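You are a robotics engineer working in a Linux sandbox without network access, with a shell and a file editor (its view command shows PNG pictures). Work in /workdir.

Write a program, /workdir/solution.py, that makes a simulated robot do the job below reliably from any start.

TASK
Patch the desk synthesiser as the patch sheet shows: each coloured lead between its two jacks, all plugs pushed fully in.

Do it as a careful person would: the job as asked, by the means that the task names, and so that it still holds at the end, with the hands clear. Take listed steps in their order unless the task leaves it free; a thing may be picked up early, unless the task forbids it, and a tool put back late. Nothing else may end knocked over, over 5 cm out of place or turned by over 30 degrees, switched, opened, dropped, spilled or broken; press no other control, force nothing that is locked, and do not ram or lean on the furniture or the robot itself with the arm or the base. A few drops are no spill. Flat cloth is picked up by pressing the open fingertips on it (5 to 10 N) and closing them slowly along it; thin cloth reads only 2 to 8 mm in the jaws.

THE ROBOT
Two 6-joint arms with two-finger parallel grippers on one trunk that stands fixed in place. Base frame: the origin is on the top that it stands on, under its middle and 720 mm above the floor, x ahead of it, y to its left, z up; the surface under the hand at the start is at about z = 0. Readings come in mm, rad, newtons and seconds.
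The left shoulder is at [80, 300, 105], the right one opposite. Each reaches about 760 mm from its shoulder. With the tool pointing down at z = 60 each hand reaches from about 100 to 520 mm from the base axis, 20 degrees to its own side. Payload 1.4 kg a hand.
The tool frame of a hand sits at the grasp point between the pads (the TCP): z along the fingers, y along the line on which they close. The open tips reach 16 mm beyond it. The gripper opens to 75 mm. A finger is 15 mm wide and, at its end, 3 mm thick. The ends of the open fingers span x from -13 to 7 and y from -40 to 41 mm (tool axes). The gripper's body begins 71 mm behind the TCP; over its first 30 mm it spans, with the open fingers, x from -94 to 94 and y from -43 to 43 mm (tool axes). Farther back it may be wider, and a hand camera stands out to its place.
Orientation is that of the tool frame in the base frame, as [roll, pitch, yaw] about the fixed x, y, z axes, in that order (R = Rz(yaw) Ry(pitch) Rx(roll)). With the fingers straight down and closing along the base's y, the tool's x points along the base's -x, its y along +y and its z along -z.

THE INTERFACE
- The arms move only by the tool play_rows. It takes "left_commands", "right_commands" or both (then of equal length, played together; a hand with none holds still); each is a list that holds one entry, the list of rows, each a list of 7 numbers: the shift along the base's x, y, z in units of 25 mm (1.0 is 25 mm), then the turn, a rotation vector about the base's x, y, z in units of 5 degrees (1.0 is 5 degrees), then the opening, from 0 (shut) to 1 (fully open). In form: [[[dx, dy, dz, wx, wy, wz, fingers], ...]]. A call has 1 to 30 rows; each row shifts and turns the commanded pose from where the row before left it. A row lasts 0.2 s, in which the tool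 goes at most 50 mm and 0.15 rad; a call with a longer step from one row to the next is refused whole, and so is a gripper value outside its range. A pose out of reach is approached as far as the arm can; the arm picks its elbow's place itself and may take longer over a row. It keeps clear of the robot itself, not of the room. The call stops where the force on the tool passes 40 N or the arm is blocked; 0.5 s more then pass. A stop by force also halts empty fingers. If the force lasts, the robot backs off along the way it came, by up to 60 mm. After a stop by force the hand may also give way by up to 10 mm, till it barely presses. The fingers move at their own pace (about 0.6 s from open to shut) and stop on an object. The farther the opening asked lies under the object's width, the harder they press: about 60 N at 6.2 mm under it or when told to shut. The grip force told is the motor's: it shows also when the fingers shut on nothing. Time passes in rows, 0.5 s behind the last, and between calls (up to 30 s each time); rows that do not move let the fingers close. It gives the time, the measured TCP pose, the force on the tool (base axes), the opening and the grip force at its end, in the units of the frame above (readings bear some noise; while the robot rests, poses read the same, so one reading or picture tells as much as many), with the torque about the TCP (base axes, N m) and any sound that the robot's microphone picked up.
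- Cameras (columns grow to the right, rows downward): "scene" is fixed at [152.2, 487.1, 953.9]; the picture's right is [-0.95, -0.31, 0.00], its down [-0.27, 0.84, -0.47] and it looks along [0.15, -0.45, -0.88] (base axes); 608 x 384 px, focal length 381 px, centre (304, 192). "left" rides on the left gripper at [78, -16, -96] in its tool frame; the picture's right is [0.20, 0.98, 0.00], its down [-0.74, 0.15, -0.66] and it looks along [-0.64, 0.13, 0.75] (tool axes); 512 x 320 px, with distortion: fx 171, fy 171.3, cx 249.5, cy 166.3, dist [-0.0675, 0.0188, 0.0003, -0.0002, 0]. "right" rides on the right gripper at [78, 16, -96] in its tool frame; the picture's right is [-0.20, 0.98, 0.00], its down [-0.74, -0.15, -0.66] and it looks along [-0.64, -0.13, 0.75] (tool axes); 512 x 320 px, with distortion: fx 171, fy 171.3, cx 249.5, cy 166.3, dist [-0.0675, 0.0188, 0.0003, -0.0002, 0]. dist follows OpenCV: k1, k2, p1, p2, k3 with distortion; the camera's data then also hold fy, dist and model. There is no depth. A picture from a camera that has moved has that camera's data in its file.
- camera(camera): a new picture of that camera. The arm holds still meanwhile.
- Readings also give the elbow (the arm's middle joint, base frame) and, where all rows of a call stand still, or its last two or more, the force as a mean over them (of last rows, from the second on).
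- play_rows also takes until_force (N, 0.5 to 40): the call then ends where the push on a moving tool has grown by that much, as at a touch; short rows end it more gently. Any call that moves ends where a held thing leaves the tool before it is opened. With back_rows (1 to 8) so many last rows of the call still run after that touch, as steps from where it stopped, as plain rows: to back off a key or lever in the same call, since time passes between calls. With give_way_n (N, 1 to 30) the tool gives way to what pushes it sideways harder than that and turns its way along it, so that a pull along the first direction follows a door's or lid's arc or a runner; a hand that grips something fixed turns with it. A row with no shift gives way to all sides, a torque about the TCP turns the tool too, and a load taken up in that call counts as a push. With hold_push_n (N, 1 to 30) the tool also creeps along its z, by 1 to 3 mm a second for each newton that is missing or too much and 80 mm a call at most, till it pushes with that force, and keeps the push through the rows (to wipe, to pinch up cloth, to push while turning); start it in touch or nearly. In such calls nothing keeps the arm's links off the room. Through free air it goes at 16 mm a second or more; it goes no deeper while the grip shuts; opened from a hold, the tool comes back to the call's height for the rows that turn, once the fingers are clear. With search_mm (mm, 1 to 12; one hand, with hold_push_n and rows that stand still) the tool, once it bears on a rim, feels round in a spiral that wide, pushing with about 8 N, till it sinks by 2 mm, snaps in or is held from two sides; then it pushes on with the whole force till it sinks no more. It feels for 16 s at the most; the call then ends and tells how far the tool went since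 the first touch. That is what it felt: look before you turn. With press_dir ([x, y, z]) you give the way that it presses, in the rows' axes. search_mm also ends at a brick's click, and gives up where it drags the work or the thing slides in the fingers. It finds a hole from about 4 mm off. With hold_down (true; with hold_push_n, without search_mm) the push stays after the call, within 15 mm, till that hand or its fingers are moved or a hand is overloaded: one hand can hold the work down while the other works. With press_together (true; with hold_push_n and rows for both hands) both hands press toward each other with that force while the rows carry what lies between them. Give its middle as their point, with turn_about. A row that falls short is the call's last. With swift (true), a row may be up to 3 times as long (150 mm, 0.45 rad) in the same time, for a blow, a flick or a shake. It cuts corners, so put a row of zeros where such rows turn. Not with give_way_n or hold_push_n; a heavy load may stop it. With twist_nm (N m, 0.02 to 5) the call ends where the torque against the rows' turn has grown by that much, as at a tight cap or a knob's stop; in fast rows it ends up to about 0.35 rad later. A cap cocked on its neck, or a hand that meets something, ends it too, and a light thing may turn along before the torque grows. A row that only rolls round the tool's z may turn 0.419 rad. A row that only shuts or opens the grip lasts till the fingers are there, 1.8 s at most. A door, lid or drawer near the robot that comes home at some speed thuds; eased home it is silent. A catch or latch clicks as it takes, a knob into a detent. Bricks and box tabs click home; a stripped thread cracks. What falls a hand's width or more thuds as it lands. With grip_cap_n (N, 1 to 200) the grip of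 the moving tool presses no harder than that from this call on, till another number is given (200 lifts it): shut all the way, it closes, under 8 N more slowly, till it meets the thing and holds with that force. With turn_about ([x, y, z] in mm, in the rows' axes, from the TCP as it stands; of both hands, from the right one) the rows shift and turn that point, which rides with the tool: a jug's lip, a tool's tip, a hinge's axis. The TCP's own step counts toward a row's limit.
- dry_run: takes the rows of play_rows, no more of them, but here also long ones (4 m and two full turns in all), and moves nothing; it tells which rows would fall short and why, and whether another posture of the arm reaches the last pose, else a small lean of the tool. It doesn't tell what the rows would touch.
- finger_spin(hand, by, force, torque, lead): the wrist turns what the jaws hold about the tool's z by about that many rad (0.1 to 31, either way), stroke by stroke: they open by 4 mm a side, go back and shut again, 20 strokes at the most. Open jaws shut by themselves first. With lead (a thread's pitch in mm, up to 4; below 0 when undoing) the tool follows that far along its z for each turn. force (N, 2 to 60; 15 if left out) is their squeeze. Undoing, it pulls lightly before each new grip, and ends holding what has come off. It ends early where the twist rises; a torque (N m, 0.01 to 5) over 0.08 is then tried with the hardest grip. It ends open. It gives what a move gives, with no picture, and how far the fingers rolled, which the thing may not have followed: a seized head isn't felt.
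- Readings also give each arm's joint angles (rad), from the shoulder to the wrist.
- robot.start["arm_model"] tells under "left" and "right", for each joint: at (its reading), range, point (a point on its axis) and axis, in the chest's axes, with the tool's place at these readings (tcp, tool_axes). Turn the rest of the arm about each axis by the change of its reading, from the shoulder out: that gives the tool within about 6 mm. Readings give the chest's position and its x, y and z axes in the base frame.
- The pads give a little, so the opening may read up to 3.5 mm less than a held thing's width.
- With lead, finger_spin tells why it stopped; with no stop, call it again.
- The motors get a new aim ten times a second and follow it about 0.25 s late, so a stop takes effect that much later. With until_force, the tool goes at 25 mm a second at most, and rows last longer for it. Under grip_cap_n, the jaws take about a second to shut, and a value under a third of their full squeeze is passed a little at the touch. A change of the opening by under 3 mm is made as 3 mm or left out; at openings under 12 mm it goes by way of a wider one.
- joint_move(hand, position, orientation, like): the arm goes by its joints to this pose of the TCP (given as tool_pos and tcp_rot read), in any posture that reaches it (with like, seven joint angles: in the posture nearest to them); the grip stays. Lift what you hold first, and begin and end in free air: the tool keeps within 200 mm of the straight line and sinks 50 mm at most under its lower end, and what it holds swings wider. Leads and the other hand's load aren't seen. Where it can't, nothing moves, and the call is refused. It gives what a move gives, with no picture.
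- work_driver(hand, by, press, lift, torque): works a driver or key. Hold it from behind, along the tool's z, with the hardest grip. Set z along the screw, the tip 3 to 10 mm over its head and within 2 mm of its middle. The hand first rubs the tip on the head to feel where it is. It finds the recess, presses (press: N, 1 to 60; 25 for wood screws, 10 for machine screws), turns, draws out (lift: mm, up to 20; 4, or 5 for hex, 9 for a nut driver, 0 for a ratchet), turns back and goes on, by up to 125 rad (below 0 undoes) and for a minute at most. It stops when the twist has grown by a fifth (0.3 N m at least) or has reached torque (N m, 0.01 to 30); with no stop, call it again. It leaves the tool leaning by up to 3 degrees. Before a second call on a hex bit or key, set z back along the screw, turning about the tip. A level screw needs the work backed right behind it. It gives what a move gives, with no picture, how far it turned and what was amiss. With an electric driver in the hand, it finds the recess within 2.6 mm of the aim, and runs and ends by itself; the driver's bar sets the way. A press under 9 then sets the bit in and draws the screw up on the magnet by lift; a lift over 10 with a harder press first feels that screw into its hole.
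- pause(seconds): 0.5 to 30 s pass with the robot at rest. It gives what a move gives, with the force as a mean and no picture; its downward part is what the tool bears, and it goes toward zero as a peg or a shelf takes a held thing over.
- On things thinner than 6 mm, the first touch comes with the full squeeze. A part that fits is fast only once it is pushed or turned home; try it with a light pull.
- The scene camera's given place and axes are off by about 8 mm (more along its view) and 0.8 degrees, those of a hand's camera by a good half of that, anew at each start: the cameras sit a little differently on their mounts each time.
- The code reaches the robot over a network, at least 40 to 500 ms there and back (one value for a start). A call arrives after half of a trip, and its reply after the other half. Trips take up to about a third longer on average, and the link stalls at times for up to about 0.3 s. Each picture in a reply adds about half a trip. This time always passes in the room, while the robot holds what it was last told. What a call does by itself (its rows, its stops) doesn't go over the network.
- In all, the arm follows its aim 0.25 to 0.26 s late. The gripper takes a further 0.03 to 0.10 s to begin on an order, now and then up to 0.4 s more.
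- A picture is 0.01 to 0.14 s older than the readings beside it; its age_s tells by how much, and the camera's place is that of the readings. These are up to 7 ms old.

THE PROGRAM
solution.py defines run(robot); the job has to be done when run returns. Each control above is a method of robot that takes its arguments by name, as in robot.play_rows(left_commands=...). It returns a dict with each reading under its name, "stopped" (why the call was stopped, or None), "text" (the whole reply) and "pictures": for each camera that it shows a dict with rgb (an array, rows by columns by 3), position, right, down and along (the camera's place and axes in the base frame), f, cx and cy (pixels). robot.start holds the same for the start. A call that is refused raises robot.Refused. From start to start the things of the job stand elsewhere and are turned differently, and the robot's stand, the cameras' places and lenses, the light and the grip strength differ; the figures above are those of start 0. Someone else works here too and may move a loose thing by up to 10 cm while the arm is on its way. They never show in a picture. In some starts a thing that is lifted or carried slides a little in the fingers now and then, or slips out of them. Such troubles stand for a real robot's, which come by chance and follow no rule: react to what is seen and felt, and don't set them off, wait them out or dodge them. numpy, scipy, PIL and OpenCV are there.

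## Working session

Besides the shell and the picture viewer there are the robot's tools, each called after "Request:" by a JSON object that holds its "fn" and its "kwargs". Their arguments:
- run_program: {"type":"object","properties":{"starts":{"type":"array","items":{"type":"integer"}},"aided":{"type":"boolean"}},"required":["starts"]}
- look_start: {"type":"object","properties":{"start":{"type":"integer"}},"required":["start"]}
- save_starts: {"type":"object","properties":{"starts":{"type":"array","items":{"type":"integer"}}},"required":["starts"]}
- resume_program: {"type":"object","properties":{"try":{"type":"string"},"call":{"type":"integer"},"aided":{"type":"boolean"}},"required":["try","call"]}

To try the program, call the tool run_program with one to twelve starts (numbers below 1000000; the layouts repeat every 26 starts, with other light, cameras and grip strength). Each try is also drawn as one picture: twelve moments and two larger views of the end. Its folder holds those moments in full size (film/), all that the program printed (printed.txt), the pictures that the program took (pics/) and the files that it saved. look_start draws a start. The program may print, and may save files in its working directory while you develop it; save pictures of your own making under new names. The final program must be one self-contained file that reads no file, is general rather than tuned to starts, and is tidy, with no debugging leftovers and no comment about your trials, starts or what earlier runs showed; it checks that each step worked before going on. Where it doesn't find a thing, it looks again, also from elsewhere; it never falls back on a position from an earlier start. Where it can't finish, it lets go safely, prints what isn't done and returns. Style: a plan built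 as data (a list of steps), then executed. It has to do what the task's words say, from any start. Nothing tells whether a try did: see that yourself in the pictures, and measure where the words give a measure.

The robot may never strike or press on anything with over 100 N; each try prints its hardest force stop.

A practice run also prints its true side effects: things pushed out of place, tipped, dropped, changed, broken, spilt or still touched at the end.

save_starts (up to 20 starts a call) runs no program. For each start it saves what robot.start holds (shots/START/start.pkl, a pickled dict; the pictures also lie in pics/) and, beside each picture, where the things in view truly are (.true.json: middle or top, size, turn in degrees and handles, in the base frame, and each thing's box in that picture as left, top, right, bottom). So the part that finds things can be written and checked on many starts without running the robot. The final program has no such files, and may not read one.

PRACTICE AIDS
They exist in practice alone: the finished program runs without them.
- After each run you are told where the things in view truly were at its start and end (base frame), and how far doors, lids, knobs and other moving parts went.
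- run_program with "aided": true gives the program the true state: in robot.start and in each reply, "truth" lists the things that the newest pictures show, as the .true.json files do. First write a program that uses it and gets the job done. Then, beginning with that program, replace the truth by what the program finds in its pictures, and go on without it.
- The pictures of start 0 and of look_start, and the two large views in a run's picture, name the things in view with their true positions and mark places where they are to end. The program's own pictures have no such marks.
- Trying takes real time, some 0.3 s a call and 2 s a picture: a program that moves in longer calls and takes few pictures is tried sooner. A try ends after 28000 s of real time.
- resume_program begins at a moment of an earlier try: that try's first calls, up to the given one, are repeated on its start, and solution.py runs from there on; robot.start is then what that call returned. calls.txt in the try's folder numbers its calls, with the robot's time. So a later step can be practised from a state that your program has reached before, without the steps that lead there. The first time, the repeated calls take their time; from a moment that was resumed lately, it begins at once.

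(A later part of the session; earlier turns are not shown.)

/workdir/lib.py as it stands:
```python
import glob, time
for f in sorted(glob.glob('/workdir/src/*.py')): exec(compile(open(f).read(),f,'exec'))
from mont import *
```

Request:
{"fn": "run_program", "kwargs": {"starts": [1,7,9,10,11,12,14,15,16,21,22,24], "aided": true}}

```text
start 1: the program ran to its end; ended at 727 s after 386 calls; force stops 0; side effects: none; picture: runs/018_start1/film.png
truly, at the start (base frame, mm): red patch lead middle [388.0, 319.0, 3.0]; red plug middle [511.0, 302.0, 6.0], turned -107.0 degrees; red plug middle [500.0, 264.0, 6.0], turned -107.0 degrees; yellow patch lead middle [212.0, -389.0, 3.0]; yellow plug middle [302.0, -303.0, 6.0], turned -55.0 degrees; yellow plug middle [324.0, -336.0, 6.0], turned -55.0 degrees; blue patch lead middle [257.0, 205.0, 3.0]; blue plug middle [381.0, 201.0, 6.0], turned -102.0 degrees; blue plug middle [373.0, 161.0, 6.0], turned -102.0 degrees; green patch lead middle [375.0, -436.0, 5.0]; green plug middle [466.0, -353.0, 6.0], turned -55.0 degrees; green plug middle [489.0, -386.0, 6.0], turned -56.0 degrees; orange patch lead middle [377.0, -484.0, 3.0]; orange plug middle [501.0, -462.0, 6.0], turned -84.0 degrees; orange plug middle [497.0, -502.0, 6.0], turned -92.0 degrees; diffuser block middle [400.0, 423.0, 53.0], turned -90.0 degrees
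truly, at the end (base frame, mm): red patch lead middle [267.0, 30.0, 21.0]; red plug middle [382.0, 70.0, 30.0], turned -86.0 degrees; red plug middle [386.0, 6.0, 30.0], turned 91.0 degrees; yellow patch lead middle [314.0, -79.0, 18.0]; yellow plug middle [384.0, 38.0, 30.0], turned -85.0 degrees; yellow plug middle [400.0, -185.0, 30.0], turned -86.0 degrees; blue patch lead middle [275.0, -69.0, 21.0]; blue plug middle [389.0, -26.0, 30.0], turned -85.0 degrees; blue plug middle [393.0, -89.0, 30.0], turned -86.0 degrees; green patch lead middle [288.0, -211.0, 18.0]; green plug middle [398.0, -153.0, 30.0], turned 94.0 degrees; green plug middle [405.0, -249.0, 30.0], turned 94.0 degrees; orange patch lead middle [289.0, -261.0, 14.0]; orange plug middle [407.0, -281.0, 30.0], turned -86.0 degrees; orange plug middle [402.0, -217.0, 30.0], turned -86.0 degrees; diffuser block middle [324.0, 499.0, 40.0], turned -87.0 degrees
The synthesiser is patched.
calls 387 real 1372 s cpu 80

start 7: the program ran to its end; ended at 1311 s after 630 calls; force stops 1, the hardest at 40 N; side effects: sy blue lead is still touched; picture: runs/018_start7/film.png
truly, at the start (base frame, mm): red patch lead middle [206.0, 460.0, 3.0]; red plug middle [329.0, 475.0, 6.0], turned -92.0 degrees; red plug middle [328.0, 435.0, 6.0], turned -92.0 degrees; yellow patch lead middle [322.0, -218.0, 3.0]; yellow plug middle [428.0, -154.0, 6.0], turned -68.0 degrees; yellow plug middle [443.0, -191.0, 6.0], turned -68.0 degrees; blue patch lead middle [319.0, 357.0, 3.0]; blue plug middle [429.0, 416.0, 6.0], turned -71.0 degrees; blue plug middle [442.0, 378.0, 6.0], turned -71.0 degrees; green patch lead middle [345.0, -326.0, 3.0]; green plug middle [448.0, -257.0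, 6.0], turned -65.0 degrees; green plug middle [464.0, -293.0, 6.0], turned -65.0 degrees; orange patch lead middle [376.0, -403.0, 3.0]; orange plug middle [488.0, -348.0, 6.0], turned -73.0 degrees; orange plug middle [499.0, -386.0, 6.0], turned -73.0 degrees; desk synthesiser middle [351.0, 106.0, 36.0], turned -87.0 degrees
truly, at the end (base frame, mm): red patch lead middle [167.0, 207.0, 16.0]; red plug middle [253.0, 270.0, 12.0], turned -59.0 degrees; red plug middle [263.0, 276.0, 30.0], turned -86.0 degrees; yellow patch lead middle [183.0, 133.0, 20.0]; yellow plug middle [265.0, 245.0, 30.0], turned -86.0 degrees; yellow plug middle [279.0, 21.0, 30.0], turned -87.0 degrees; blue patch lead middle [164.0, 179.0, 28.0]; blue plug middle [269.0, 181.0, 30.0], turned -86.0 degrees; blue plug middle [273.0, 117.0, 30.0], turned 93.0 degrees; green patch lead middle [167.0, 0.0, 22.0]; green plug middle [277.0, 53.0, 30.0], turned 94.0 degrees; green plug middle [283.0, -43.0, 30.0], turned -87.0 degrees; orange patch lead middle [166.0, -49.0, 22.0]; orange plug middle [281.0, -11.0, 30.0], turned 94.0 degrees; orange plug middle [285.0, -75.0, 30.0], turned -87.0 degrees; new capsule middle [283.0, -615.0, 27.0], turned -90.0 degrees
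red lead into SEQUENCER PITCH: the right arm was stopped: right hand out of reach, approached as far as the arm can
red lead into SEQUENCER PITCH: the right arm was stopped: right hand out of reach, approached as far as the arm can
red lead into SEQUENCER PITCH: the right arm was stopped: right hand out of reach, approached as far as the arm can
red lead into OSCILLATOR PITCH: the fingers closed to 21.9 mm, not on the red plug
red lead into OSCILLATOR PITCH: no red plug was found that a hand can take
red lead into OSCILLATOR PITCH: no red plug was found that a hand can take
blue lead into FILTER IN: the left arm was stopped: stopped in row 6 (left hand): the force on the tool passed its limit at 40 N (the readings are from after the stop); the commanded pose is now the measured one
red lead into OSCILLATOR PITCH: no red plug was found that a hand can take
red lead into OSCILLATOR PITCH: no red plug was found that a hand can take
red lead into OSCILLATOR PITCH: no red plug was found that a hand can take
Not done: red lead into OSCILLATOR PITCH
calls 631 real 2713 s cpu 124

start 9: the program ran to its end; ended at 567 s after 261 calls; force stops 0; side effects: none; picture: runs/018_start9/film.png
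truly, at the start (base frame, mm): red patch lead middle [252.0, 201.0, 3.0]; red plug middle [344.0, 284.0, 6.0], turned -57.0 degrees; red plug middle [365.0, 250.0, 6.0], turned -57.0 degrees; yellow patch lead middle [238.0, -334.0, 3.0]; yellow plug middle [360.0, -359.0, 6.0], turned -111.0 degrees; yellow plug middle [345.0, -397.0, 6.0], turned -111.0 degrees; blue patch lead middle [313.0, 240.0, 7.0]; blue plug middle [433.0, 214.0, 6.0], turned -112.0 degrees; blue plug middle [418.0, 177.0, 6.0], turned -112.0 degrees; green patch lead middle [307.0, -492.0, 3.0]; green plug middle [422.0, -445.0, 6.0], turned -77.0 degrees; green plug middle [431.0, -484.0, 6.0], turned -77.0 degrees; orange patch lead middle [287.0, -606.0, 3.0]; orange plug middle [395.0, -546.0, 6.0], turned -70.0 degrees; orange plug middle [409.0, -583.0, 6.0], turned -70.0 degrees; diffuser block middle [350.0, 423.0, 53.0], turned -90.0 degrees
truly, at the end (base frame, mm): red patch lead middle [194.0, 40.0, 15.0]; red plug middle [307.0, 78.0, 30.0], turned -87.0 degrees; red plug middle [311.0, 14.0, 30.0], turned -87.0 degrees; yellow patch lead middle [235.0, -70.0, 17.0]; yellow plug middle [309.0, 46.0, 30.0], turned -87.0 degrees; yellow plug middle [320.0, -177.0, 30.0], turned -88.0 degrees; blue patch lead middle [199.0, -60.0, 24.0]; blue plug middle [312.0, -18.0, 30.0], turned -87.0 degrees; blue plug middle [315.0, -82.0, 30.0], turned 93.0 degrees; green patch lead middle [208.0, -197.0, 22.0]; green plug middle [319.0, -146.0, 30.0], turned 94.0 degrees; green plug middle [323.0, -241.0, 30.0], turned -88.0 degrees; orange patch lead middle [208.0, -253.0, 15.0]; orange plug middle [325.0, -274.0, 30.0], turned -87.0 degrees; orange plug middle [322.0, -210.0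, 30.0], turned -87.0 degrees; diffuser block middle [274.0, 499.0, 40.0], turned -87.0 degrees
The synthesiser is patched.
calls 262 real 955 s cpu 71

start 10: the program ran to its end; ended at 1274 s after 680 calls; force stops 1, the hardest at 43 N; side effects: none; picture: runs/018_start10/film.png
truly, at the start (base frame, mm): red patch lead middle [426.0, 441.0, 3.0]; red plug middle [530.0, 503.0, 6.0], turned -69.0 degrees; red plug middle [544.0, 466.0, 6.0], turned -69.0 degrees; yellow patch lead middle [400.0, -270.0, 6.0]; yellow plug middle [494.0, -190.0, 6.0], turned -60.0 degrees; yellow plug middle [514.0, -224.0, 6.0], turned -60.0 degrees; blue patch lead middle [219.0, 427.0, 3.0]; blue plug middle [341.0, 407.0, 6.0], turned -109.0 degrees; blue plug middle [328.0, 369.0, 6.0], turned -109.0 degrees; green patch lead middle [260.0, -184.0, 3.0]; green plug middle [377.0, -227.0, 6.0], turned -120.0 degrees; green plug middle [357.0, -262.0, 6.0], turned -120.0 degrees; orange patch lead middle [344.0, -395.0, 3.0]; orange plug middle [465.0, -368.0, 6.0], turned -87.0 degrees; orange plug middle [467.0, -408.0, 6.0], turned -87.0 degrees; desk synthesiser middle [409.0, 102.0, 36.0], turned -100.0 degrees
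truly, at the end (base frame, mm): red patch lead middle [254.0, 282.0, 21.0]; red plug middle [365.0, 283.0, 30.0], turned -96.0 degrees; red plug middle [358.0, 220.0, 30.0], turned -98.0 degrees; yellow patch lead middle [261.0, 152.0, 19.0]; yellow plug middle [361.0, 252.0, 30.0], turned 83.0 degrees; yellow plug middle [334.0, 29.0, 30.0], turned -97.0 degrees; blue patch lead middle [235.0, 175.0, 13.0]; blue plug middle [346.0, 125.0, 30.0], turned -97.0 degrees; blue plug middle [354.0, 188.0, 30.0], turned -97.0 degrees; green patch lead middle [213.0, 33.0, 14.0]; green plug middle [338.0, 61.0, 30.0], turned -97.0 degrees; green plug middle [326.0, -34.0, 30.0], turned -97.0 degrees; orange patch lead middle [214.0, -21.0, 15.0]; orange plug middle [329.0, -2.0, 30.0], turned 83.0 degrees; orange plug middle [321.0, -66.0, 30.0], turned -98.0 degrees; diffuser block middle [324.0, 623.0, 28.0], turned -94.0 degrees
green lead into AMPLIFIER IN: the green plug didn't go into AMPLIFIER IN
green lead into FILTER OUT: the fingers closed to 14.0 mm, not on the green plug
green lead into FILTER OUT: the right arm fell short of [303.  42.  63.]
green lead into FILTER OUT: the fingers closed to 0.0 mm, not on the green plug
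green lead into FILTER OUT: the left arm was stopped: stopped in row 5 (left hand): the force on the tool passed its limit at 43 N (the readings are from after the stop); the commanded pose is now the measured one
green lead into FILTER OUT: the fingers closed to 0.0 mm, not on the green plug
The synthesiser is patched.
calls 681 real 2424 s cpu 120

start 11: the program ran to its end; ended at 764 s after 355 calls; force stops 0; side effects: none; picture: runs/018_start11/film.png
truly, at the start (base frame, mm): red patch lead middle [260.0, 299.0, 3.0]; red plug middle [379.0, 334.0, 6.0], turned -83.0 degrees; red plug middle [384.0, 294.0, 6.0], turned -83.0 degrees; yellow patch lead middle [239.0, -314.0, 3.0]; yellow plug middle [362.0, -301.0, 6.0], turned -93.0 degrees; yellow plug middle [360.0, -341.0, 6.0], turned -93.0 degrees; blue patch lead middle [314.0, 218.0, 3.0]; blue plug middle [433.0, 252.0, 6.0], turned -84.0 degrees; blue plug middle [438.0, 212.0, 6.0], turned -84.0 degrees; green patch lead middle [411.0, -376.0, 3.0]; green plug middle [531.0, -345.0, 6.0], turned -85.0 degrees; green plug middle [534.0, -385.0, 6.0], turned -85.0 degrees; orange patch lead middle [375.0, -537.0, 3.0]; orange plug middle [489.0, -489.0, 6.0], turned -76.0 degrees; orange plug middle [498.0, -528.0, 6.0], turned -76.0 degrees; diffuser block middle [400.0, 473.0, 53.0], turned -90.0 degrees
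truly, at the end (base frame, mm): red patch lead middle [226.0, 108.0, 14.0]; red plug middle [342.0, 141.0, 30.0], turned -89.0 degrees; red plug middle [342.0, 77.0, 30.0], turned -90.0 degrees; yellow patch lead middle [250.0, -5.0, 20.0]; yellow plug middle [343.0, -115.0, 30.0], turned -90.0 degrees; yellow plug middle [342.0, 109.0, 30.0], turned -89.0 degrees; blue patch lead middle [226.0, 10.0, 17.0]; blue plug middle [342.0, 45.0, 30.0], turned -89.0 degrees; blue plug middle [343.0, -19.0, 30.0], turned -90.0 degrees; green patch lead middle [232.0, -130.0, 18.0]; green plug middle [343.0, -83.0, 30.0], turned -89.0 degrees; green plug middle [344.0, -179.0, 30.0], turned -90.0 degrees; orange patch lead middle [228.0, -185.0, 14.0]; orange plug middle [344.0, -211.0, 30.0], turned -90.0 degrees; orange plug middle [343.0, -147.0, 30.0], turned -89.0 degrees; diffuser block middle [324.0, 549.0, 40.0], turned -87.0 degrees
green lead into FILTER OUT: the fingers closed to 14.3 mm, not on the green plug
The synthesiser is patched.
calls 356 real 1383 s cpu 78

start 12: the program ran to its end; ended at 613 s after 322 calls; force stops 0; side effects: none; picture: runs/018_start12/film.png
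truly, at the start (base frame, mm): red patch lead middle [433.0, 398.0, 3.0]; red plug middle [542.0, 456.0, 6.0], turned -71.0 degrees; red plug middle [555.0, 419.0, 6.0], turned -71.0 degrees; yellow patch lead middle [383.0, -314.0, 3.0]; yellow plug middle [489.0, -250.0, 6.0], turned -68.0 degrees; yellow plug middle [504.0, -287.0, 6.0], turned -68.0 degrees; blue patch lead middle [185.0, 195.0, 3.0]; blue plug middle [289.0, 262.0, 6.0], turned -66.0 degrees; blue plug middle [305.0, 225.0, 6.0], turned -66.0 degrees; green patch lead middle [394.0, -386.0, 3.0]; green plug middle [506.0, -333.0, 6.0], turned -74.0 degrees; green plug middle [517.0, -371.0, 6.0], turned -74.0 degrees; orange patch lead middle [262.0, -388.0, 3.0]; orange plug middle [385.0, -397.0, 6.0], turned -105.0 degrees; orange plug middle [375.0, -437.0, 6.0], turned -103.0 degrees; desk synthesiser middle [422.0, 48.0, 36.0], turned -89.0 degrees
truly, at the end (base frame, mm): red patch lead middle [225.0, 193.0, 15.0]; red plug middle [342.0, 158.0, 30.0], turned -89.0 degrees; red plug middle [341.0, 222.0, 30.0], turned -89.0 degrees; yellow patch lead middle [258.0, 77.0, 18.0]; yellow plug middle [340.0, 190.0, 30.0], turned -93.0 degrees; yellow plug middle [344.0, -33.0, 30.0], turned -89.0 degrees; blue patch lead middle [227.0, 93.0, 13.0]; blue plug middle [342.0, 126.0, 30.0], turned -89.0 degrees; blue plug middle [343.0, 63.0, 30.0], turned -90.0 degrees; green patch lead middle [233.0, -60.0, 14.0]; green plug middle [345.0, -97.0, 30.0], turned -89.0 degrees; green plug middle [344.0, -2.0, 30.0], turned -89.0 degrees; orange patch lead middle [225.0, -108.0, 14.0]; orange plug middle [344.0, -66.0, 30.0], turned -89.0 degrees; orange plug middle [346.0, -130.0, 30.0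], turned -89.0 degrees; diffuser block middle [324.0, 573.0, 28.0], turned -94.0 degrees
The synthesiser is patched.
calls 323 real 1206 s cpu 83

start 14: the program ran to its end; ended at 580 s after 308 calls; force stops 0; side effects: none; picture: runs/018_start14/film.png
truly, at the start (base frame, mm): red patch lead middle [226.0, 364.0, 3.0]; red plug middle [337.0, 420.0, 6.0], turned -73.0 degrees; red plug middle [349.0, 382.0, 6.0], turned -73.0 degrees; yellow patch lead middle [324.0, -273.0, 3.0]; yellow plug middle [445.0, -247.0, 6.0], turned -87.0 degrees; yellow plug middle [447.0, -287.0, 6.0], turned -90.0 degrees; blue patch lead middle [239.0, 228.0, 3.0]; blue plug middle [340.0, 300.0, 6.0], turned -64.0 degrees; blue plug middle [358.0, 264.0, 6.0], turned -64.0 degrees; green patch lead middle [360.0, -309.0, 4.0]; green plug middle [476.0, -355.0, 6.0], turned -118.0 degrees; green plug middle [455.0, -389.0, 6.0], turned -124.0 degrees; orange patch lead middle [287.0, -514.0, 3.0]; orange plug middle [400.0, -464.0, 6.0], turned -75.0 degrees; orange plug middle [410.0, -503.0, 6.0], turned -75.0 degrees; diffuser block middle [350.0, 523.0, 53.0], turned -90.0 degrees
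truly, at the end (base frame, mm): red patch lead middle [196.0, 156.0, 16.0]; red plug middle [314.0, 184.0, 30.0], turned -92.0 degrees; red plug middle [311.0, 120.0, 30.0], turned -92.0 degrees; yellow patch lead middle [231.0, 37.0, 20.0]; yellow plug middle [312.0, 152.0, 30.0], turned -93.0 degrees; yellow plug middle [304.0, -72.0, 30.0], turned -93.0 degrees; blue patch lead middle [193.0, 62.0, 14.0]; blue plug middle [310.0, 88.0, 30.0], turned -92.0 degrees; blue plug middle [308.0, 24.0, 30.0], turned -93.0 degrees; green patch lead middle [211.0, -46.0, 17.0]; green plug middle [302.0, -136.0, 30.0], turned -93.0 degrees; green plug middle [305.0, -40.0, 30.0], turned -92.0 degrees; orange patch lead middle [186.0, -137.0, 15.0]; orange plug middle [300.0, -168.0, 30.0], turned -92.0 degrees; orange plug middle [303.0, -104.0, 30.0], turned -92.0 degrees; diffuser block middle [350.0, 523.0, 53.0], turned -90.0 degrees
The synthesiser is patched.
calls 309 real 1046 s cpu 75

start 15: the program ran to its end; ended at 677 s after 353 calls; force stops 0; side effects: none; picture: runs/018_start15/film.png
truly, at the start (base frame, mm): red patch lead middle [342.0, 446.0, 3.0]; red plug middle [460.0, 406.0, 6.0], turned -119.0 degrees; red plug middle [440.0, 371.0, 6.0], turned -119.0 degrees; yellow patch lead middle [200.0, -278.0, 3.0]; yellow plug middle [321.0, -252.0, 6.0], turned -87.0 degrees; yellow plug middle [323.0, -292.0, 6.0], turned -87.0 degrees; blue patch lead middle [315.0, 253.0, 3.0]; blue plug middle [426.0, 308.0, 6.0], turned -73.0 degrees; blue plug middle [438.0, 270.0, 6.0], turned -73.0 degrees; green patch lead middle [329.0, -387.0, 3.0]; green plug middle [446.0, -345.0, 6.0], turned -80.0 degrees; green plug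 middle [453.0, -385.0, 6.0], turned -80.0 degrees; orange patch lead middle [366.0, -500.0, 3.0]; orange plug middle [476.0, -441.0, 6.0], turned -71.0 degrees; orange plug middle [489.0, -479.0, 6.0], turned -71.0 degrees; diffuser block middle [350.0, 523.0, 53.0], turned -90.0 degrees
truly, at the end (base frame, mm): red patch lead middle [156.0, 112.0, 14.0]; red plug middle [277.0, 91.0, 30.0], turned -81.0 degrees; red plug middle [267.0, 154.0, 30.0], turned -81.0 degrees; yellow patch lead middle [209.0, -1.0, 16.0]; yellow plug middle [272.0, 122.0, 30.0], turned -81.0 degrees; yellow plug middle [307.0, -99.0, 30.0], turned -82.0 degrees; blue patch lead middle [173.0, 2.0, 19.0]; blue plug middle [282.0, 59.0, 30.0], turned -81.0 degrees; blue plug middle [292.0, -4.0, 30.0], turned -81.0 degrees; green patch lead middle [198.0, -129.0, 17.0]; green plug middle [302.0, -68.0, 30.0], turned -81.0 degrees; green plug middle [316.0, -162.0, 30.0], turned -82.0 degrees; orange patch lead middle [201.0, -178.0, 22.0]; orange plug middle [312.0, -131.0, 30.0], turned 99.0 degrees; orange plug middle [321.0, -194.0, 30.0], turned -81.0 degrees; diffuser block middle [350.0, 523.0, 53.0], turned -90.0 degrees
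The synthesiser is patched.
calls 354 real 1298 s cpu 89

start 16: the program ran to its end; ended at 849 s after 447 calls; force stops 0; side effects: none; picture: runs/018_start16/film.png
truly, at the start (base frame, mm): red patch lead middle [207.0, 321.0, 3.0]; red plug middle [320.0, 372.0, 6.0], turned -75.0 degrees; red plug middle [330.0, 334.0, 6.0], turned -75.0 degrees; yellow patch lead middle [208.0, -265.0, 3.0]; yellow plug middle [332.0, -273.0, 6.0], turned -102.0 degrees; yellow plug middle [322.0, -312.0, 6.0], turned -103.0 degrees; blue patch lead middle [299.0, 263.0, 3.0]; blue plug middle [421.0, 287.0, 6.0], turned -88.0 degrees; blue plug middle [422.0, 247.0, 6.0], turned -88.0 degrees; green patch lead middle [344.0, -285.0, 3.0]; green plug middle [462.0, -324.0, 6.0], turned -117.0 degrees; green plug middle [444.0, -359.0, 6.0], turned -117.0 degrees; orange patch lead middle [300.0, -410.0, 3.0]; orange plug middle [419.0, -446.0, 6.0], turned -116.0 degrees; orange plug middle [401.0, -482.0, 6.0], turned -116.0 degrees; diffuser block middle [400.0, 523.0, 53.0], turned -90.0 degrees
truly, at the end (base frame, mm): red patch lead middle [238.0, 135.0, 14.0]; red plug middle [355.0, 103.0, 30.0], turned -91.0 degrees; red plug middle [354.0, 166.0, 30.0], turned -91.0 degrees; yellow patch lead middle [261.0, 24.0, 19.0]; yellow plug middle [351.0, -89.0, 30.0], turned -91.0 degrees; yellow plug middle [355.0, 134.0, 30.0], turned -91.0 degrees; blue patch lead middle [238.0, 40.0, 16.0]; blue plug middle [354.0, 70.0, 30.0], turned -91.0 degrees; blue plug middle [353.0, 7.0, 30.0], turned -91.0 degrees; green patch lead middle [235.0, -114.0, 24.0]; green plug middle [350.0, -153.0, 30.0], turned 90.0 degrees; green plug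 middle [352.0, -58.0, 30.0], turned -91.0 degrees; orange patch lead middle [236.0, -133.0, 21.0]; orange plug middle [350.0, -122.0, 30.0], turned 90.0 degrees; orange plug middle [349.0, -185.0, 30.0], turned -92.0 degrees; diffuser block middle [324.0, 523.0, 28.0], turned -94.0 degrees
yellow lead into SEQUENCER GATE: the right arm fell short of [324. 127.  65.]
The synthesiser is patched.
calls 448 real 1618 s cpu 84

start 21: the program ran to its end; ended at 741 s after 315 calls; force stops 0; side effects: none; picture: runs/018_start21/film.png
truly, at the start (base frame, mm): red patch lead middle [327.0, 270.0, 3.0]; red plug middle [416.0, 356.0, 6.0], turned -56.0 degrees; red plug middle [440.0, 323.0, 6.0], turned -56.0 degrees; yellow patch lead middle [256.0, -312.0, 3.0]; yellow plug middle [379.0, -306.0, 6.0], turned -97.0 degrees; yellow plug middle [375.0, -346.0, 6.0], turned -97.0 degrees; blue patch lead middle [291.0, 228.0, 3.0]; blue plug middle [409.0, 265.0, 6.0], turned -77.0 degrees; blue plug middle [416.0, 224.0, 6.0], turned -83.0 degrees; green patch lead middle [266.0, -411.0, 3.0]; green plug middle [388.0, -386.0, 6.0], turned -88.0 degrees; green plug middle [390.0, -426.0, 6.0], turned -88.0 degrees; orange patch lead middle [174.0, -528.0, 3.0]; orange plug middle [287.0, -476.0, 6.0], turned -74.0 degrees; orange plug middle [297.0, -514.0, 6.0], turned -74.0 degrees; diffuser block middle [350.0, 473.0, 53.0], turned -90.0 degrees
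truly, at the end (base frame, mm): red patch lead middle [198.0, 78.0, 14.0]; red plug middle [317.0, 50.0, 30.0], turned -86.0 degrees; red plug middle [313.0, 114.0, 30.0], turned -86.0 degrees; yellow patch lead middle [239.0, -34.0, 16.0]; yellow plug middle [315.0, 82.0, 30.0], turned -87.0 degrees; yellow plug middle [326.0, -141.0, 30.0], turned -88.0 degrees; blue patch lead middle [221.0, 32.0, 24.0]; blue plug middle [318.0, 18.0, 30.0], turned -86.0 degrees; blue plug middle [322.0, -45.0, 30.0], turned 92.0 degrees; green patch lead middle [216.0, -161.0, 18.0]; green plug middle [325.0, -110.0, 30.0], turned -86.0 degrees; green plug middle [330.0, -205.0, 30.0], turned -88.0 degrees; orange patch lead middle [213.0, -207.0, 22.0]; orange plug middle [328.0, -173.0, 30.0], turned 96.0 degrees; diffuser block middle [350.0, 473.0, 53.0], turned -90.0 degrees; diffuser block middle [274.0, 549.0, 40.0], turned -87.0 degrees
orange lead into ENVELOPE OUT: the right arm was stopped: stopped in row 16 (right hand): the arm was blocked; the commanded pose is now the measured one
The synthesiser is patched.
calls 316 real 1237 s cpu 73

start 22: the program ran to its end; ended at 1355 s after 622 calls; force stops 0; side effects: none; picture: runs/018_start22/film.png
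truly, at the start (base frame, mm): red patch lead middle [253.0, 369.0, 4.0]; red plug middle [376.0, 388.0, 6.0], turned -88.0 degrees; red plug middle [374.0, 351.0, 6.0], turned -100.0 degrees; yellow patch lead middle [320.0, -283.0, 3.0]; yellow plug middle [443.0, -268.0, 6.0], turned -92.0 degrees; yellow plug middle [442.0, -308.0, 6.0], turned -92.0 degrees; blue patch lead middle [295.0, 351.0, 4.0]; blue plug middle [407.0, 292.0, 6.0], turned -126.0 degrees; blue plug middle [380.0, 264.0, 6.0], turned -128.0 degrees; green patch lead middle [196.0, -380.0, 3.0]; green plug middle [315.0, -345.0, 6.0], turned -83.0 degrees; green plug middle [320.0, -385.0, 6.0], turned -83.0 degrees; orange patch lead middle [167.0, -451.0, 3.0]; orange plug middle [289.0, -430.0, 6.0], turned -90.0 degrees; orange plug middle [290.0, -470.0, 6.0], turned -90.0 degrees; diffuser block middle [350.0, 523.0, 53.0], turned -90.0 degrees
truly, at the end (base frame, mm): red patch lead middle [197.0, 138.0, 14.0]; red plug middle [311.0, 178.0, 30.0], turned -88.0 degrees; red plug middle [313.0, 114.0, 30.0], turned -89.0 degrees; yellow patch lead middle [226.0, 32.0, 14.0]; yellow plug middle [318.0, -78.0, 30.0], turned -89.0 degrees; yellow plug middle [312.0, 146.0, 30.0], turned -88.0 degrees; blue patch lead middle [220.0, 146.0, 9.0]; blue plug middle [314.0, 82.0, 30.0], turned -89.0 degrees; green patch lead middle [207.0, -98.0, 18.0]; green plug middle [317.0, -46.0, 30.0], turned -88.0 degrees; green plug middle [320.0, -142.0, 30.0], turned -89.0 degrees; orange patch lead middle [204.0, -141.0, 16.0]; orange plug middle [319.0, -110.0, 30.0], turned -88.0 degrees; orange plug middle [321.0, -174.0, 30.0], turned -89.0 degrees; diffuser block middle [350.0, 523.0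, 53.0], turned -90.0 degrees; diffuser block middle [275.0, 524.0, 28.0], turned -94.0 degrees
blue lead into FILTER IN: no blue plug was found that a hand can take
blue lead into FILTER IN: no blue plug was found that a hand can take
blue lead into FILTER IN: no blue plug was found that a hand can take
blue lead into FILTER IN: no blue plug was found that a hand can take
blue lead into FILTER IN: no blue plug was found that a hand can take
blue lead into FILTER IN: no blue plug was found that a hand can take
blue lead into FILTER IN: no blue plug was found that a hand can take
blue lead into FILTER IN: the blue plug didn't go into FILTER IN
blue lead into FILTER IN: the blue plug didn't go into FILTER IN
Not done: blue lead into FILTER IN
calls 623 real 1721 s cpu 159

start 24: the program ran to its end; ended at 706 s after 305 calls; force stops 0; side effects: none; picture: runs/018_start24/film.png
truly, at the start (base frame, mm): red patch lead middle [457.0, 283.0, 38.0]; red plug middle [539.0, 359.0, 6.0], turned -59.0 degrees; red plug middle [561.0, 324.0, 6.0], turned -59.0 degrees; yellow patch lead middle [216.0, -291.0, 3.0]; yellow plug middle [315.0, -217.0, 6.0], turned -62.0 degrees; yellow plug middle [334.0, -252.0, 6.0], turned -62.0 degrees; blue patch lead middle [337.0, 367.0, 3.0]; blue plug middle [460.0, 380.0, 6.0], turned -93.0 degrees; blue plug middle [458.0, 340.0, 6.0], turned -93.0 degrees; green patch lead middle [328.0, -284.0, 6.0]; green plug middle [451.0, -285.0, 6.0], turned -101.0 degrees; green plug middle [443.0, -324.0, 6.0], turned -101.0 degrees; orange patch lead middle [380.0, -447.0, 3.0]; orange plug middle [484.0, -379.0, 6.0], turned -66.0 degrees; orange plug middle [500.0, -416.0, 6.0], turned -66.0 degrees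; desk synthesiser middle [419.0, 57.0, 36.0], turned -87.0 degrees
truly, at the end (base frame, mm): red patch lead middle [221.0, 164.0, 17.0]; red plug middle [330.0, 228.0, 30.0], turned -87.0 degrees; red plug middle [334.0, 164.0, 30.0], turned -87.0 degrees; yellow patch lead middle [247.0, 78.0, 30.0]; yellow plug middle [345.0, -27.0, 30.0], turned -87.0 degrees; yellow plug middle [332.0, 196.0, 30.0], turned -87.0 degrees; blue patch lead middle [221.0, 99.0, 15.0]; blue plug middle [336.0, 132.0, 30.0], turned -86.0 degrees; blue plug middle [339.0, 69.0, 30.0], turned -87.0 degrees; green patch lead middle [235.0, -47.0, 19.0]; green plug middle [343.0, 5.0, 30.0], turned 94.0 degrees; green plug middle [349.0, -91.0, 30.0], turned -87.0 degrees; orange patch lead middle [233.0, -103.0, 15.0]; orange plug middle [350.0, -123.0, 30.0], turned -87.0 degrees; orange plug middle [346.0, -59.0, 30.0], turned -87.0 degrees; diffuser block middle [324.0, 573.0, 28.0], turned -94.0 degrees
The synthesiser is patched.
calls 306 real 1167 s cpu 73
```

```bash
cd /workdir; ls runs/018_start12; python3 exp/stats.py 018 | cut -c1-250
```

```text
calls.txt
dbg.txt
film
film.png
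log.pkl
pics
printed.txt
solution.py
018_start1 plain 5 of which first poke 4
  67 y1R: h(0.8,-0.1,0.84) p11N [0.7,0.2,4.0] p11N [-0.2,3.6,5.1] SNAP7N 
  95 o11R: h(0.1,-0.3,0.91) SNAP4N(slid4) s11(2.5,0.96) GRIP p9N p8N p8N(slid5) p3N(slid14) 
  180 b5L: h(3.8,-0.1,0.73) p10N [0.3,-3.7,5.9] p11N [-0.0,-2.5,7.0] p12N [-0.3,-3.4,4.6] p13N [-0.6,-3.2,9.4] p10N [-0.5,-2.5,-1.6] LAY(-35) 
  231 b5R: h(1.3,-0.2,0.83) p9N [9.9,0.2,0.1] p8N p11N s5(7.0,0.82) GRIP p8N SNAP8N 
  266 g10R: 
  294 g7R: h(2.1,0.2,0.86) p13N [-0.3,1.4,3.1] p9N [-0.4,1.0,-3.6] SNAP8N 
  356 r2L: h(0.1,0.9,0.87) SNAP8N !The synthesiser is patched.!
018_start10 plain 6 of which first poke 5
  93 r0L: h(-0.7,0.3,0.80) SNAP5N(slid4) 
  137 o11R: h(1.3,-0.2,0.90) SNAP6N(slid4) 
  200 yNoneR: LAY(-68) 
  235 g10R: 
  239 g10R: 
  245 g10L: h(5.4,2.1,0.48) LAY(-55) 
  268 g10L: HOIST h(0.6,1.5,0.79) p10N [2.7,1.2,-2.2] p10N [4.2,-0.4,2.6] p9N [-4.7,-0.1,-0.5] p8N(slid4) [4.0,-0.4,2.9] p11N [-5.0,2.5,-1.9] LAY(-17) 
  318 g10L: h(-0.2,0.6,0.83) p11N [7.8,2.6,-1.0] p9N p8N s10(-5.2,-0.34) s10(43.1,0.44) s10(-2.1,-0.33) 
  353 g10R: h(2.2,0.2,0.78) p11N(slid4) [-3.9,0.2,-0.9] p11N(slid2) [-0.2,-2.3,0.6] p10N [-0.2,-0.5,1.7] p10N [-0.5,1.8,2.6] p11N [0.1,-2.9,-0.5] LAY(-10) 
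  404 g10L: h(-1.8,0.5,0.84) SNAP9N !the green plug didn't go into AMPLIFIER IN! 
  440 g7L: !the fingers closed to 14.0 mm, not on the gree! 
  466 g7R: !the right arm fell short of [303.  42.  63.]! 
  482 g7L: !the fingers closed to 0.0 mm, not on the green! s8(2.7,0.95) s8(2.8,0.95) s8(2.9,0.94) GRIP p8N p7N p9N p9N p9N(slid4) 
  529 g7L: !the left arm was stopped: stopped in row 5 (le! 
  539 g7L: !the fingers closed to 0.0 mm, not on the green! 
  562 g7L: h(0.5,1.2,0.81) p10N [7.2,-0.2,1.3] p9N p9N s7(10.3,0.94) GRIP p7N p9N p8N p9N p9N s7(6.2,0.95) GRIP p7N SNAP8N s8(3.2,0.94) s8(3.7,0.95) s8(3.3,0.94) GRIP p8N p10N p9N p10N p9N !The synthesiser is patched.!
018_start11 plain 5 of which first poke 3
  99 r2L: h(-2.2,0.5,0.86) SNAP5N(slid4) 
  117 g10R: h(2.8,0.1,0.81) p10N(slid4) [1.1,0.1,-4.1] SNAP7N 
  149 g7R: !the fingers closed to 14.3 mm, not on the gree! 
  163 g7R: h(5.4,0.2,0.82) LAY(16) 
  188 g7R: h(1.1,-0.9,0.87) p9N [9.7,0.1,0.5] p10N p9N s7(8.3,0.94) GRIP p8N p8N p9N p10N SNAP7N 
  226 o11R: h(0.4,0.1,0.85) p10N [1.6,0.2,-6.6] p8N [3.1,1.2,-3.6] p8N [10.6,1.2,2.6] p9N p11N s11(5.6,0.96) GRIP SNAP5N 
  315 y1R: h(1.2,-0.0,0.85) p11N(slid4) [0.9,2.1,1.9] SNAP6N !The synthesiser is patched.!
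018_start12 plain 8 of which first poke 6
  95 y8R: h(1.6,0.2,0.88) p8N [0.1,2.6,-1.3] p12N [0.7,2.4,3.8] SNAP7N 
  274 o9R: h(1.0,-0.2,0.92) p10N [2.2,-1.8,1.8] p11N [-0.3,-0.4,-2.7] SNAP8N !The synthesiser is patched.!
018_start14 plain 7 of which first poke 5
  59 b5L: h(0.7,0.5,0.87) p12N [-0.1,1.2,-4.2] p12N [-0.6,-2.8,2.8] p11N [-0.2,-1.7,3.5] SNAP8N 
  138 g10R: 
  140 g10R: 
  200 o11R: h(0.5,-0.2,0.93) p6N(slid4) [14.9,0.2,-0.3] p7N(slid5) s11(3.0,0.96) GRIP SNAP5N 
  278 r2L: h(1.5,0.4,0.85) SNAP6N !The synthesiser is patched.!
018_start15 plain 6 of which first poke 3
  114 bNoneL: 
  119 b5R: h(8.6,0.2,0.70) LAY(-32) 
  171 g10R: h(1.9,0.2,0.81) p9N [0.6,0.2,-4.5] p9N [2.5,0.2,-2.9] SNAP8N(slid4) 
  223 r0L: h(1.9,0.2,0.90) p9N(slid5) [4.1,1.2,1.3] SNAP4N 
  276 o11R: h(0.5,-0.2,0.86) p10N [1.6,2.1,0.7] p6N [8.3,0.5,-0.3] p7N p8N(slid4) s11(6.5,0.96) GRIP p7N SNAP7N 
  318 o9R: h(-1.0,-0.6,0.88) SNAP6N !The synthesiser is patched.!
018_start16 plain 7 of which first poke 7
  63 b5L: h(5.7,-0.3,0.71) LAY(-21) 
  112 r0L: h(0.7,0.4,0.86) p9N [2.8,-1.0,1.4] SNAP4N(slid5) 
  162 o11R: h(0.7,-0.3,0.87) p10N [2.2,1.2,2.3] p8N [9.2,0.7,-0.2] SNAP7N s11(2.6,0.96) GRIP p8N p8N p5N(slid5) p4N(slid14) 
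  310 y1R: h(0.9,-0.2,0.85) p9N [1.5,1.0,5.9] p12N [-0.6,2.2,3.4] p12N [-0.6,0.5,3.4] p10N [-0.4,0.3,3.3] p10N [-0.5,0.8,2.8] LAY(36) 
  357 y1R: h(0.9,-1.5,0.81) p10N [3.7,0.8,4.9] p10N [0.0,0.4,-1.9] p11N [-0.9,1.2,6.8] p10N(slid4) [4.9,0.5,3.5] p9N [-0.5,1.2,6.0] !the right arm fell short of [324. 127.  65.]! s1(10.4,0.95) GRIP p5N p9N p8N p6N(slid5) p5N(slid11) s1(5.7,0.94) GRIP
018_start21 plain 5 of which first poke 4
  61 y1R: h(0.9,0.3,0.90) p11N [-2.4,-0.3,-1.9] p11N(slid4) [-0.3,0.0,5.0] p10N [-0.5,-0.7,5.2] p8N [7.6,-0.1,-0.3] p10N p9N s1(6.3,0.96) GRIP p8N SNAP8N 
  200 o11R: h(-0.0,-0.3,0.91) SNAP3N(slid6) 
  219 o9R: h(0.5,-0.1,0.92) SNAP8N s9(2.7,0.97) GRIP p8N p9N p8N p9N !the right arm was stopped: stopped in row 16 (! 
  252 r0L: 
  256 r0L: 
  262 r0L: h(0.7,0.3,0.84) SNAP6N(slid4) 
  285 r2L: h(-0.6,0.5,0.86) SNAP7N !The synthesiser is patched.!
018_start22 plain 9 of which first poke 6
  97 b5R: !no blue plug was found that a hand can take! 
  160 bNoneL: !no blue plug was found that a hand can take! !no blue plug was found that a hand can take! 
  308 r0L: 
  312 r0L: 
  451 b5R: 
  484 bNoneR: !no blue plug was found that a hand can take! !no blue plug was found that a hand can take! !no blue plug was found that a hand can take! !no blue plug was found that a hand can take! !the blue plug didn't go into FILTER IN! !the blue p
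018_start24 plain 6 of which first poke 6
  67 b5L: h(4.1,-0.3,0.74) p12N [-1.0,0.9,-2.9] p13N [-0.5,-2.1,4.0] SNAP8N 
  123 g7R: h(0.1,-1.2,0.86) p9N [10.0,0.2,0.7] p10N p10N s7(7.7,0.95) GRIP p8N p6N p9N SNAP10N 
  162 r0L: HOIST h(0.3,0.1,0.75) SNAP8N 
  271 y1R: h(0.8,-0.1,0.82) SNAP8N !The synthesiser is patched.!
018_start7 plain 6 of which first poke 4
  90 r4L: h(0.4,0.4,0.90) p11N [1.5,1.4,-3.1] SNAP4N GRIP h(-0.5,-0.1,0.79) !the right arm was stopped: right hand out of r! s0(38.5,0.49) s0(-7.4,-0.38) s0(-7.4,-0.38) 
  144 rNoneL: LAY(39) 
  160 r4L: h(0.3,0.3,0.89) SNAP5N GRIP !the right arm was stopped: right hand out of r! s0(0.0,-0.38) s0(-1.2,-0.37) s0(-1.2,-0.36) 
  207 r0R: !the right arm was stopped: right hand out of r! 
  229 r2L: 
  231 r2L: 
  237 r2L: 
  239 r2L: 
  245 r2L: 
  247 r2L: 
  253 r2L: !the fingers closed to 21.9 mm, not on the red! !no red plug was found that a hand can take! !no red plug was found that a hand can take! 
  340 b5L: !the left arm was stopped: stopped in row 6 (le! 
  372 g10R: h(0.8,-0.4,0.82) SNAP6N(slid4) 
  449 o9R: h(0.1,-0.4,0.89) p11N [2.0,1.6,2.7] SNAP6N s0(19.0,0.00) s0(17.8,-0.21) s0(17.2,-0.22) 
  496 r4L: h(0.6,0.6,0.88) SNAP7N GRIP h(-0.5,-0.3,0.72) SNAP8N !no red plug was found that a hand can take! !no red plug was found that a hand can take! !no red plug was found that a hand can take! !red lead into OSCILLATOR PITCH!
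018_start9 plain 9 of which first poke 9
  227 r2R: h(1.5,-0.1,0.87) SNAP6N !The synthesiser is patched.!
```

```bash
cd /workdir; python3 exp/holds2.py 018 | cut -c1-200
```

```text
red left est 23 med [0.3 0.2 1.3] mad [1.5 0.2 0.6]
red left fit 23 med [-0.7  0.2  1.3] mad [1.8 0.2 0.7]
red right est 2 med [ 0.7 -0.1  1.2] mad [0.9 0.  1.1]
red right fit 2 med [-0.6 -0.1  1.2] mad [2.8 0.1 1. ]
orange right est 22 med [-0.8 -0.2  1. ] mad [1.4 0.3 0.5]
orange right fit 22 med [-1.9 -0.2  1. ] mad [1.6 0.3 0.5]
yellow left est 1 med [-0.3 -0.4  2.6] mad [0. 0. 0.]
yellow left fit 1 med [-3.2 -0.4  2.6] mad [0. 0. 0.]
yellow right est 20 med [ 0.5 -0.1  1. ] mad [1.  0.3 0.6]
yellow right fit 20 med [-1.4 -0.1  1. ] mad [1.  0.4 0.6]
green left est 5 med [-0.8 -0.2  2.3] mad [6.8 0.3 2.2]
green left fit 5 med [-2.3 -0.2  2.3] mad [7.3 0.3 2.2]
green right est 23 med [ 1.9 -0.1  0.8] mad [4.1 0.3 0.6]
green right fit 23 med [-1.7 -0.   0.8] mad [2.2 0.3 0.6]
blue left est 24 med [ 3.9 -0.1  0.8] mad [4.6 0.3 0.5]
blue left fit 24 med [ 1.4 -0.   0.9] mad [2.5 0.3 0.5]
blue right est 2 med [ 7.2 -0.4  3.8] mad [9.4 0.8 3.3]
blue right fit 2 med [-5.2 -0.4  3.5] mad [4.6 0.7 2.9]
start1 140 r orange est [-2.9  0.2  1.9] fit [-3.3  0.2  1.9] tilt 90 yaw -0 axis [ 0.  -0.1]
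start1 242 r blue est [0.9 0.1 1.5] fit [-2.1  0.1  1.5] tilt 86 yaw -8 axis [-0.1  0.3]
start1 347 l red est [ 1.2 -0.6  1.6] fit [ 3.3 -0.6  1.6] tilt 90 yaw -0 axis [-0.6 -0. ]
start1 367 l red est [-1.2  0.4  2.4] fit [-1.3  0.4  2.4] tilt 91 yaw -3 axis [0.1 0.2]
start10 62 l blue est [6.2 0.  0.2] fit [6.  0.  0.2] tilt 89 yaw -0 axis [-0.1 -0.2]
start10 87 l blue est [8.8 0.2 0.8] fit [8.1 0.2 0.8] tilt 89 yaw 1 axis [ 0.3 -0. ]
start10 104 l red est [1.2 0.3 1.8] fit [2.7 0.3 1.8] tilt 90 yaw 1 axis [-0.2  0. ]
start10 129 l red est [ 4.5  0.3 -0.3] fit [ 5.7  0.3 -0.3] tilt 90 yaw 0 axis [0.1 0.3]
start10 150 r orange est [-0.3  0.3  1.3] fit [-3.3  0.3  1.3] tilt 90 yaw -1 axis [ 0.  -0.3]
start10 229 l yellow est [-0.3 -0.4  2.6] fit [-3.2 -0.4  2.6] tilt 91 yaw 3 axis [-0.   0.1]
start10 257 l green est [-14.5   0.1  10.9] fit [-27.1   0.1  10.8] tilt 64 yaw 3 axis [0.2 0.1]
start10 281 l green est [-0.8 -0.4  2.3] fit [-2.3 -0.4  2.3] tilt 81 yaw -2 axis [0.3 0. ]
start10 334 l green est [-7.7 -0.4  4.5] fit [-7.2 -0.4  4.5] tilt 95 yaw 1 axis [-0.1 -0.5]
start10 373 r green est [10.1 -0.  -0.6] fit [ 5.4 -0.  -0.6] tilt 77 yaw -2 axis [ 0.2 -0.4]
start10 425 l green est [ 0.  -0.2  0.8] fit [ 4.1 -0.2  0.8] tilt 90 yaw -0 axis [ 0.  -0.2]
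start11 53 l blue est [ 6.9 -0.1 -0.1] fit [ 4.7 -0.1 -0.1] tilt 90 yaw 0 axis [-0.  -0.1]
start11 110 l red est [-2.5  0.2  0.7] fit [3.2 0.2 0.7] tilt 91 yaw 0 axis [ 0.2 -0. ]
start11 178 r green est [ 8.2 -0.1  2.8] fit [-3.7 -0.2  2.8] tilt 90 yaw 1 axis [0.4 0.1]
start11 199 r green est [-0.6  0.2  1.9] fit [-3.   0.2  1.9] tilt 85 yaw 5 axis [0.3 0.3]
start11 237 r orange est [ 3.5 -0.3 -1.2] fit [ 2.5 -0.3 -1.2] tilt 89 yaw 0 axis [ 0.4 -0.5]
start11 279 r orange est [-1.8 -0.5  1.5] fit [-3.9 -0.5  1.5] tilt 91 yaw -1 axis [0.2 0.2]
start12 235 l red est [ 4.5 -0.   0.7] fit [ 4.6 -0.   0.7] tilt 89 yaw 0 axis [ 0.1 -0.2]
start12 258 r orange est [-0.8 -0.1  1.6] fit [-3.1 -0.1  1.6] tilt 90 yaw 0 axis [-0.   0.1]
start14 269 l red est [-1.8 -0.3  1.9] fit [-1.4 -0.3  1.9] tilt 90 yaw -1 axis [-0.8 -0.3]
start15 73 r yellow est [1.1 0.4 0.7] fit [-2.7  0.4  0.7] tilt 91 yaw -0 axis [-0.3  0.3]
start15 100 l blue est [1.1 0.1 1.4] fit [-3.1  0.1  1.4] tilt 91 yaw 1 axis [ 0.3 -0.2]
start15 135 r blue est [13.5 -0.9  6. ] fit [-8.3 -0.9  5.4] tilt 112 yaw -2 axis [-0.1  1.5]
start15 157 l blue est [ 0.9  0.  -2.6] fit [ 4.9  0.  -2.6] tilt 89 yaw -0 axis [-0.4 -0.4]
start15 184 r green est [ 8.1  0.2 -0.9] fit [ 3.5  0.3 -0.9] tilt 89 yaw -0 axis [-0.1 -0.4]
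start15 217 r green est [ 7.2 -0.5  0.5] fit [ 2.8 -0.5  0.5] tilt 90 yaw -1 axis [-0.5 -0.3]
start15 240 l red est [0.3 0.2 2. ] fit [-3.9  0.2  2.1] tilt 89 yaw -1 axis [-0.6 -0.5]
start16 82 l blue est [11.4 -0.   4.5] fit [-1.3  0.   4.2] tilt 107 yaw -1 axis [-0.1  1.3]
start16 106 l blue est [ 8.8 -0.1  0.3] fit [ 3.8 -0.1  0.3] tilt 89 yaw -1 axis [ 0.1 -0.5]
start16 175 r orange est [-3.5  0.1  1.5] fit [-5.1  0.1  1.5] tilt 91 yaw -0 axis [ 0.5 -0.3]
start16 369 r yellow est [-1.5  0.   2.5] fit [-3.6  0.   2.5] tilt 82 yaw 1 axis [0.1 0.9]
start21 147 l blue est [ 3.3  0.6 -1.9] fit [ 3.1  0.6 -1.9] tilt 91 yaw -3 axis [-0.2 -0.1]
start21 172 r green est [-0.8 -0.2  0.8] fit [-3.2 -0.2  0.8] tilt 91 yaw -1 axis [-0.1 -0.2]
start21 192 r green est [0.1 0.2 1. ] fit [-2.5  0.2  1. ] tilt 91 yaw -1 axis [-0.3  0.2]
start21 211 r orange est [-3.6  0.1  0.9] fit [-3.5  0.1  0.9] tilt 90 yaw -1 axis [ 0.1 -0.1]
start22 257 r yellow est [ 0.4 -0.1  1.9] fit [-2.1 -0.1  2. ] tilt 89 yaw 0 axis [ 0.8 -0.3]
start22 282 r green est [-2.3  0.3  1.6] fit [-3.8  0.3  1.6] tilt 90 yaw 0 axis [ 0.7 -1. ]
start22 355 l red est [1.3 0.3 0.9] fit [3.7 0.3 0.9] tilt 90 yaw 0 axis [0.5 0.3]
start24 134 r green est [-2.6  0.1  1.2] fit [-2.7  0.1  1.2] tilt 85 yaw -36 axis [ 0.2 -0.1]
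start7 364 l blue est [ 2.2 -0.2 -1. ] fit [ 3.5 -0.3 -1. ] tilt 92 yaw -5 axis [-1.   1.4]
start7 412 r green est [-1.7  0.4  1.1] fit [-2.5  0.4  1.1] tilt 90 yaw -1 axis [-0.1 -0.8]
start9 54 r yellow est [-2.7  0.2  0.2] fit [-3.4  0.2  0.2] tilt 91 yaw -0 axis [-0.   0.2]
start9 73 r yellow est [0.4 0.1 1.4] fit [-4.2  0.1  1.3] tilt 90 yaw -0 axis [-0.2  0.3]
start9 157 r green est [-1.8 -0.5  1.3] fit [-2.7 -0.5  1.3] tilt 90 yaw 1 axis [-0.1  0.1]
start9 215 l red est [-4.  -0.2  2.3] fit [-1.4 -0.2  2.3] tilt 90 yaw -0 axis [-0.8  0. ]
```

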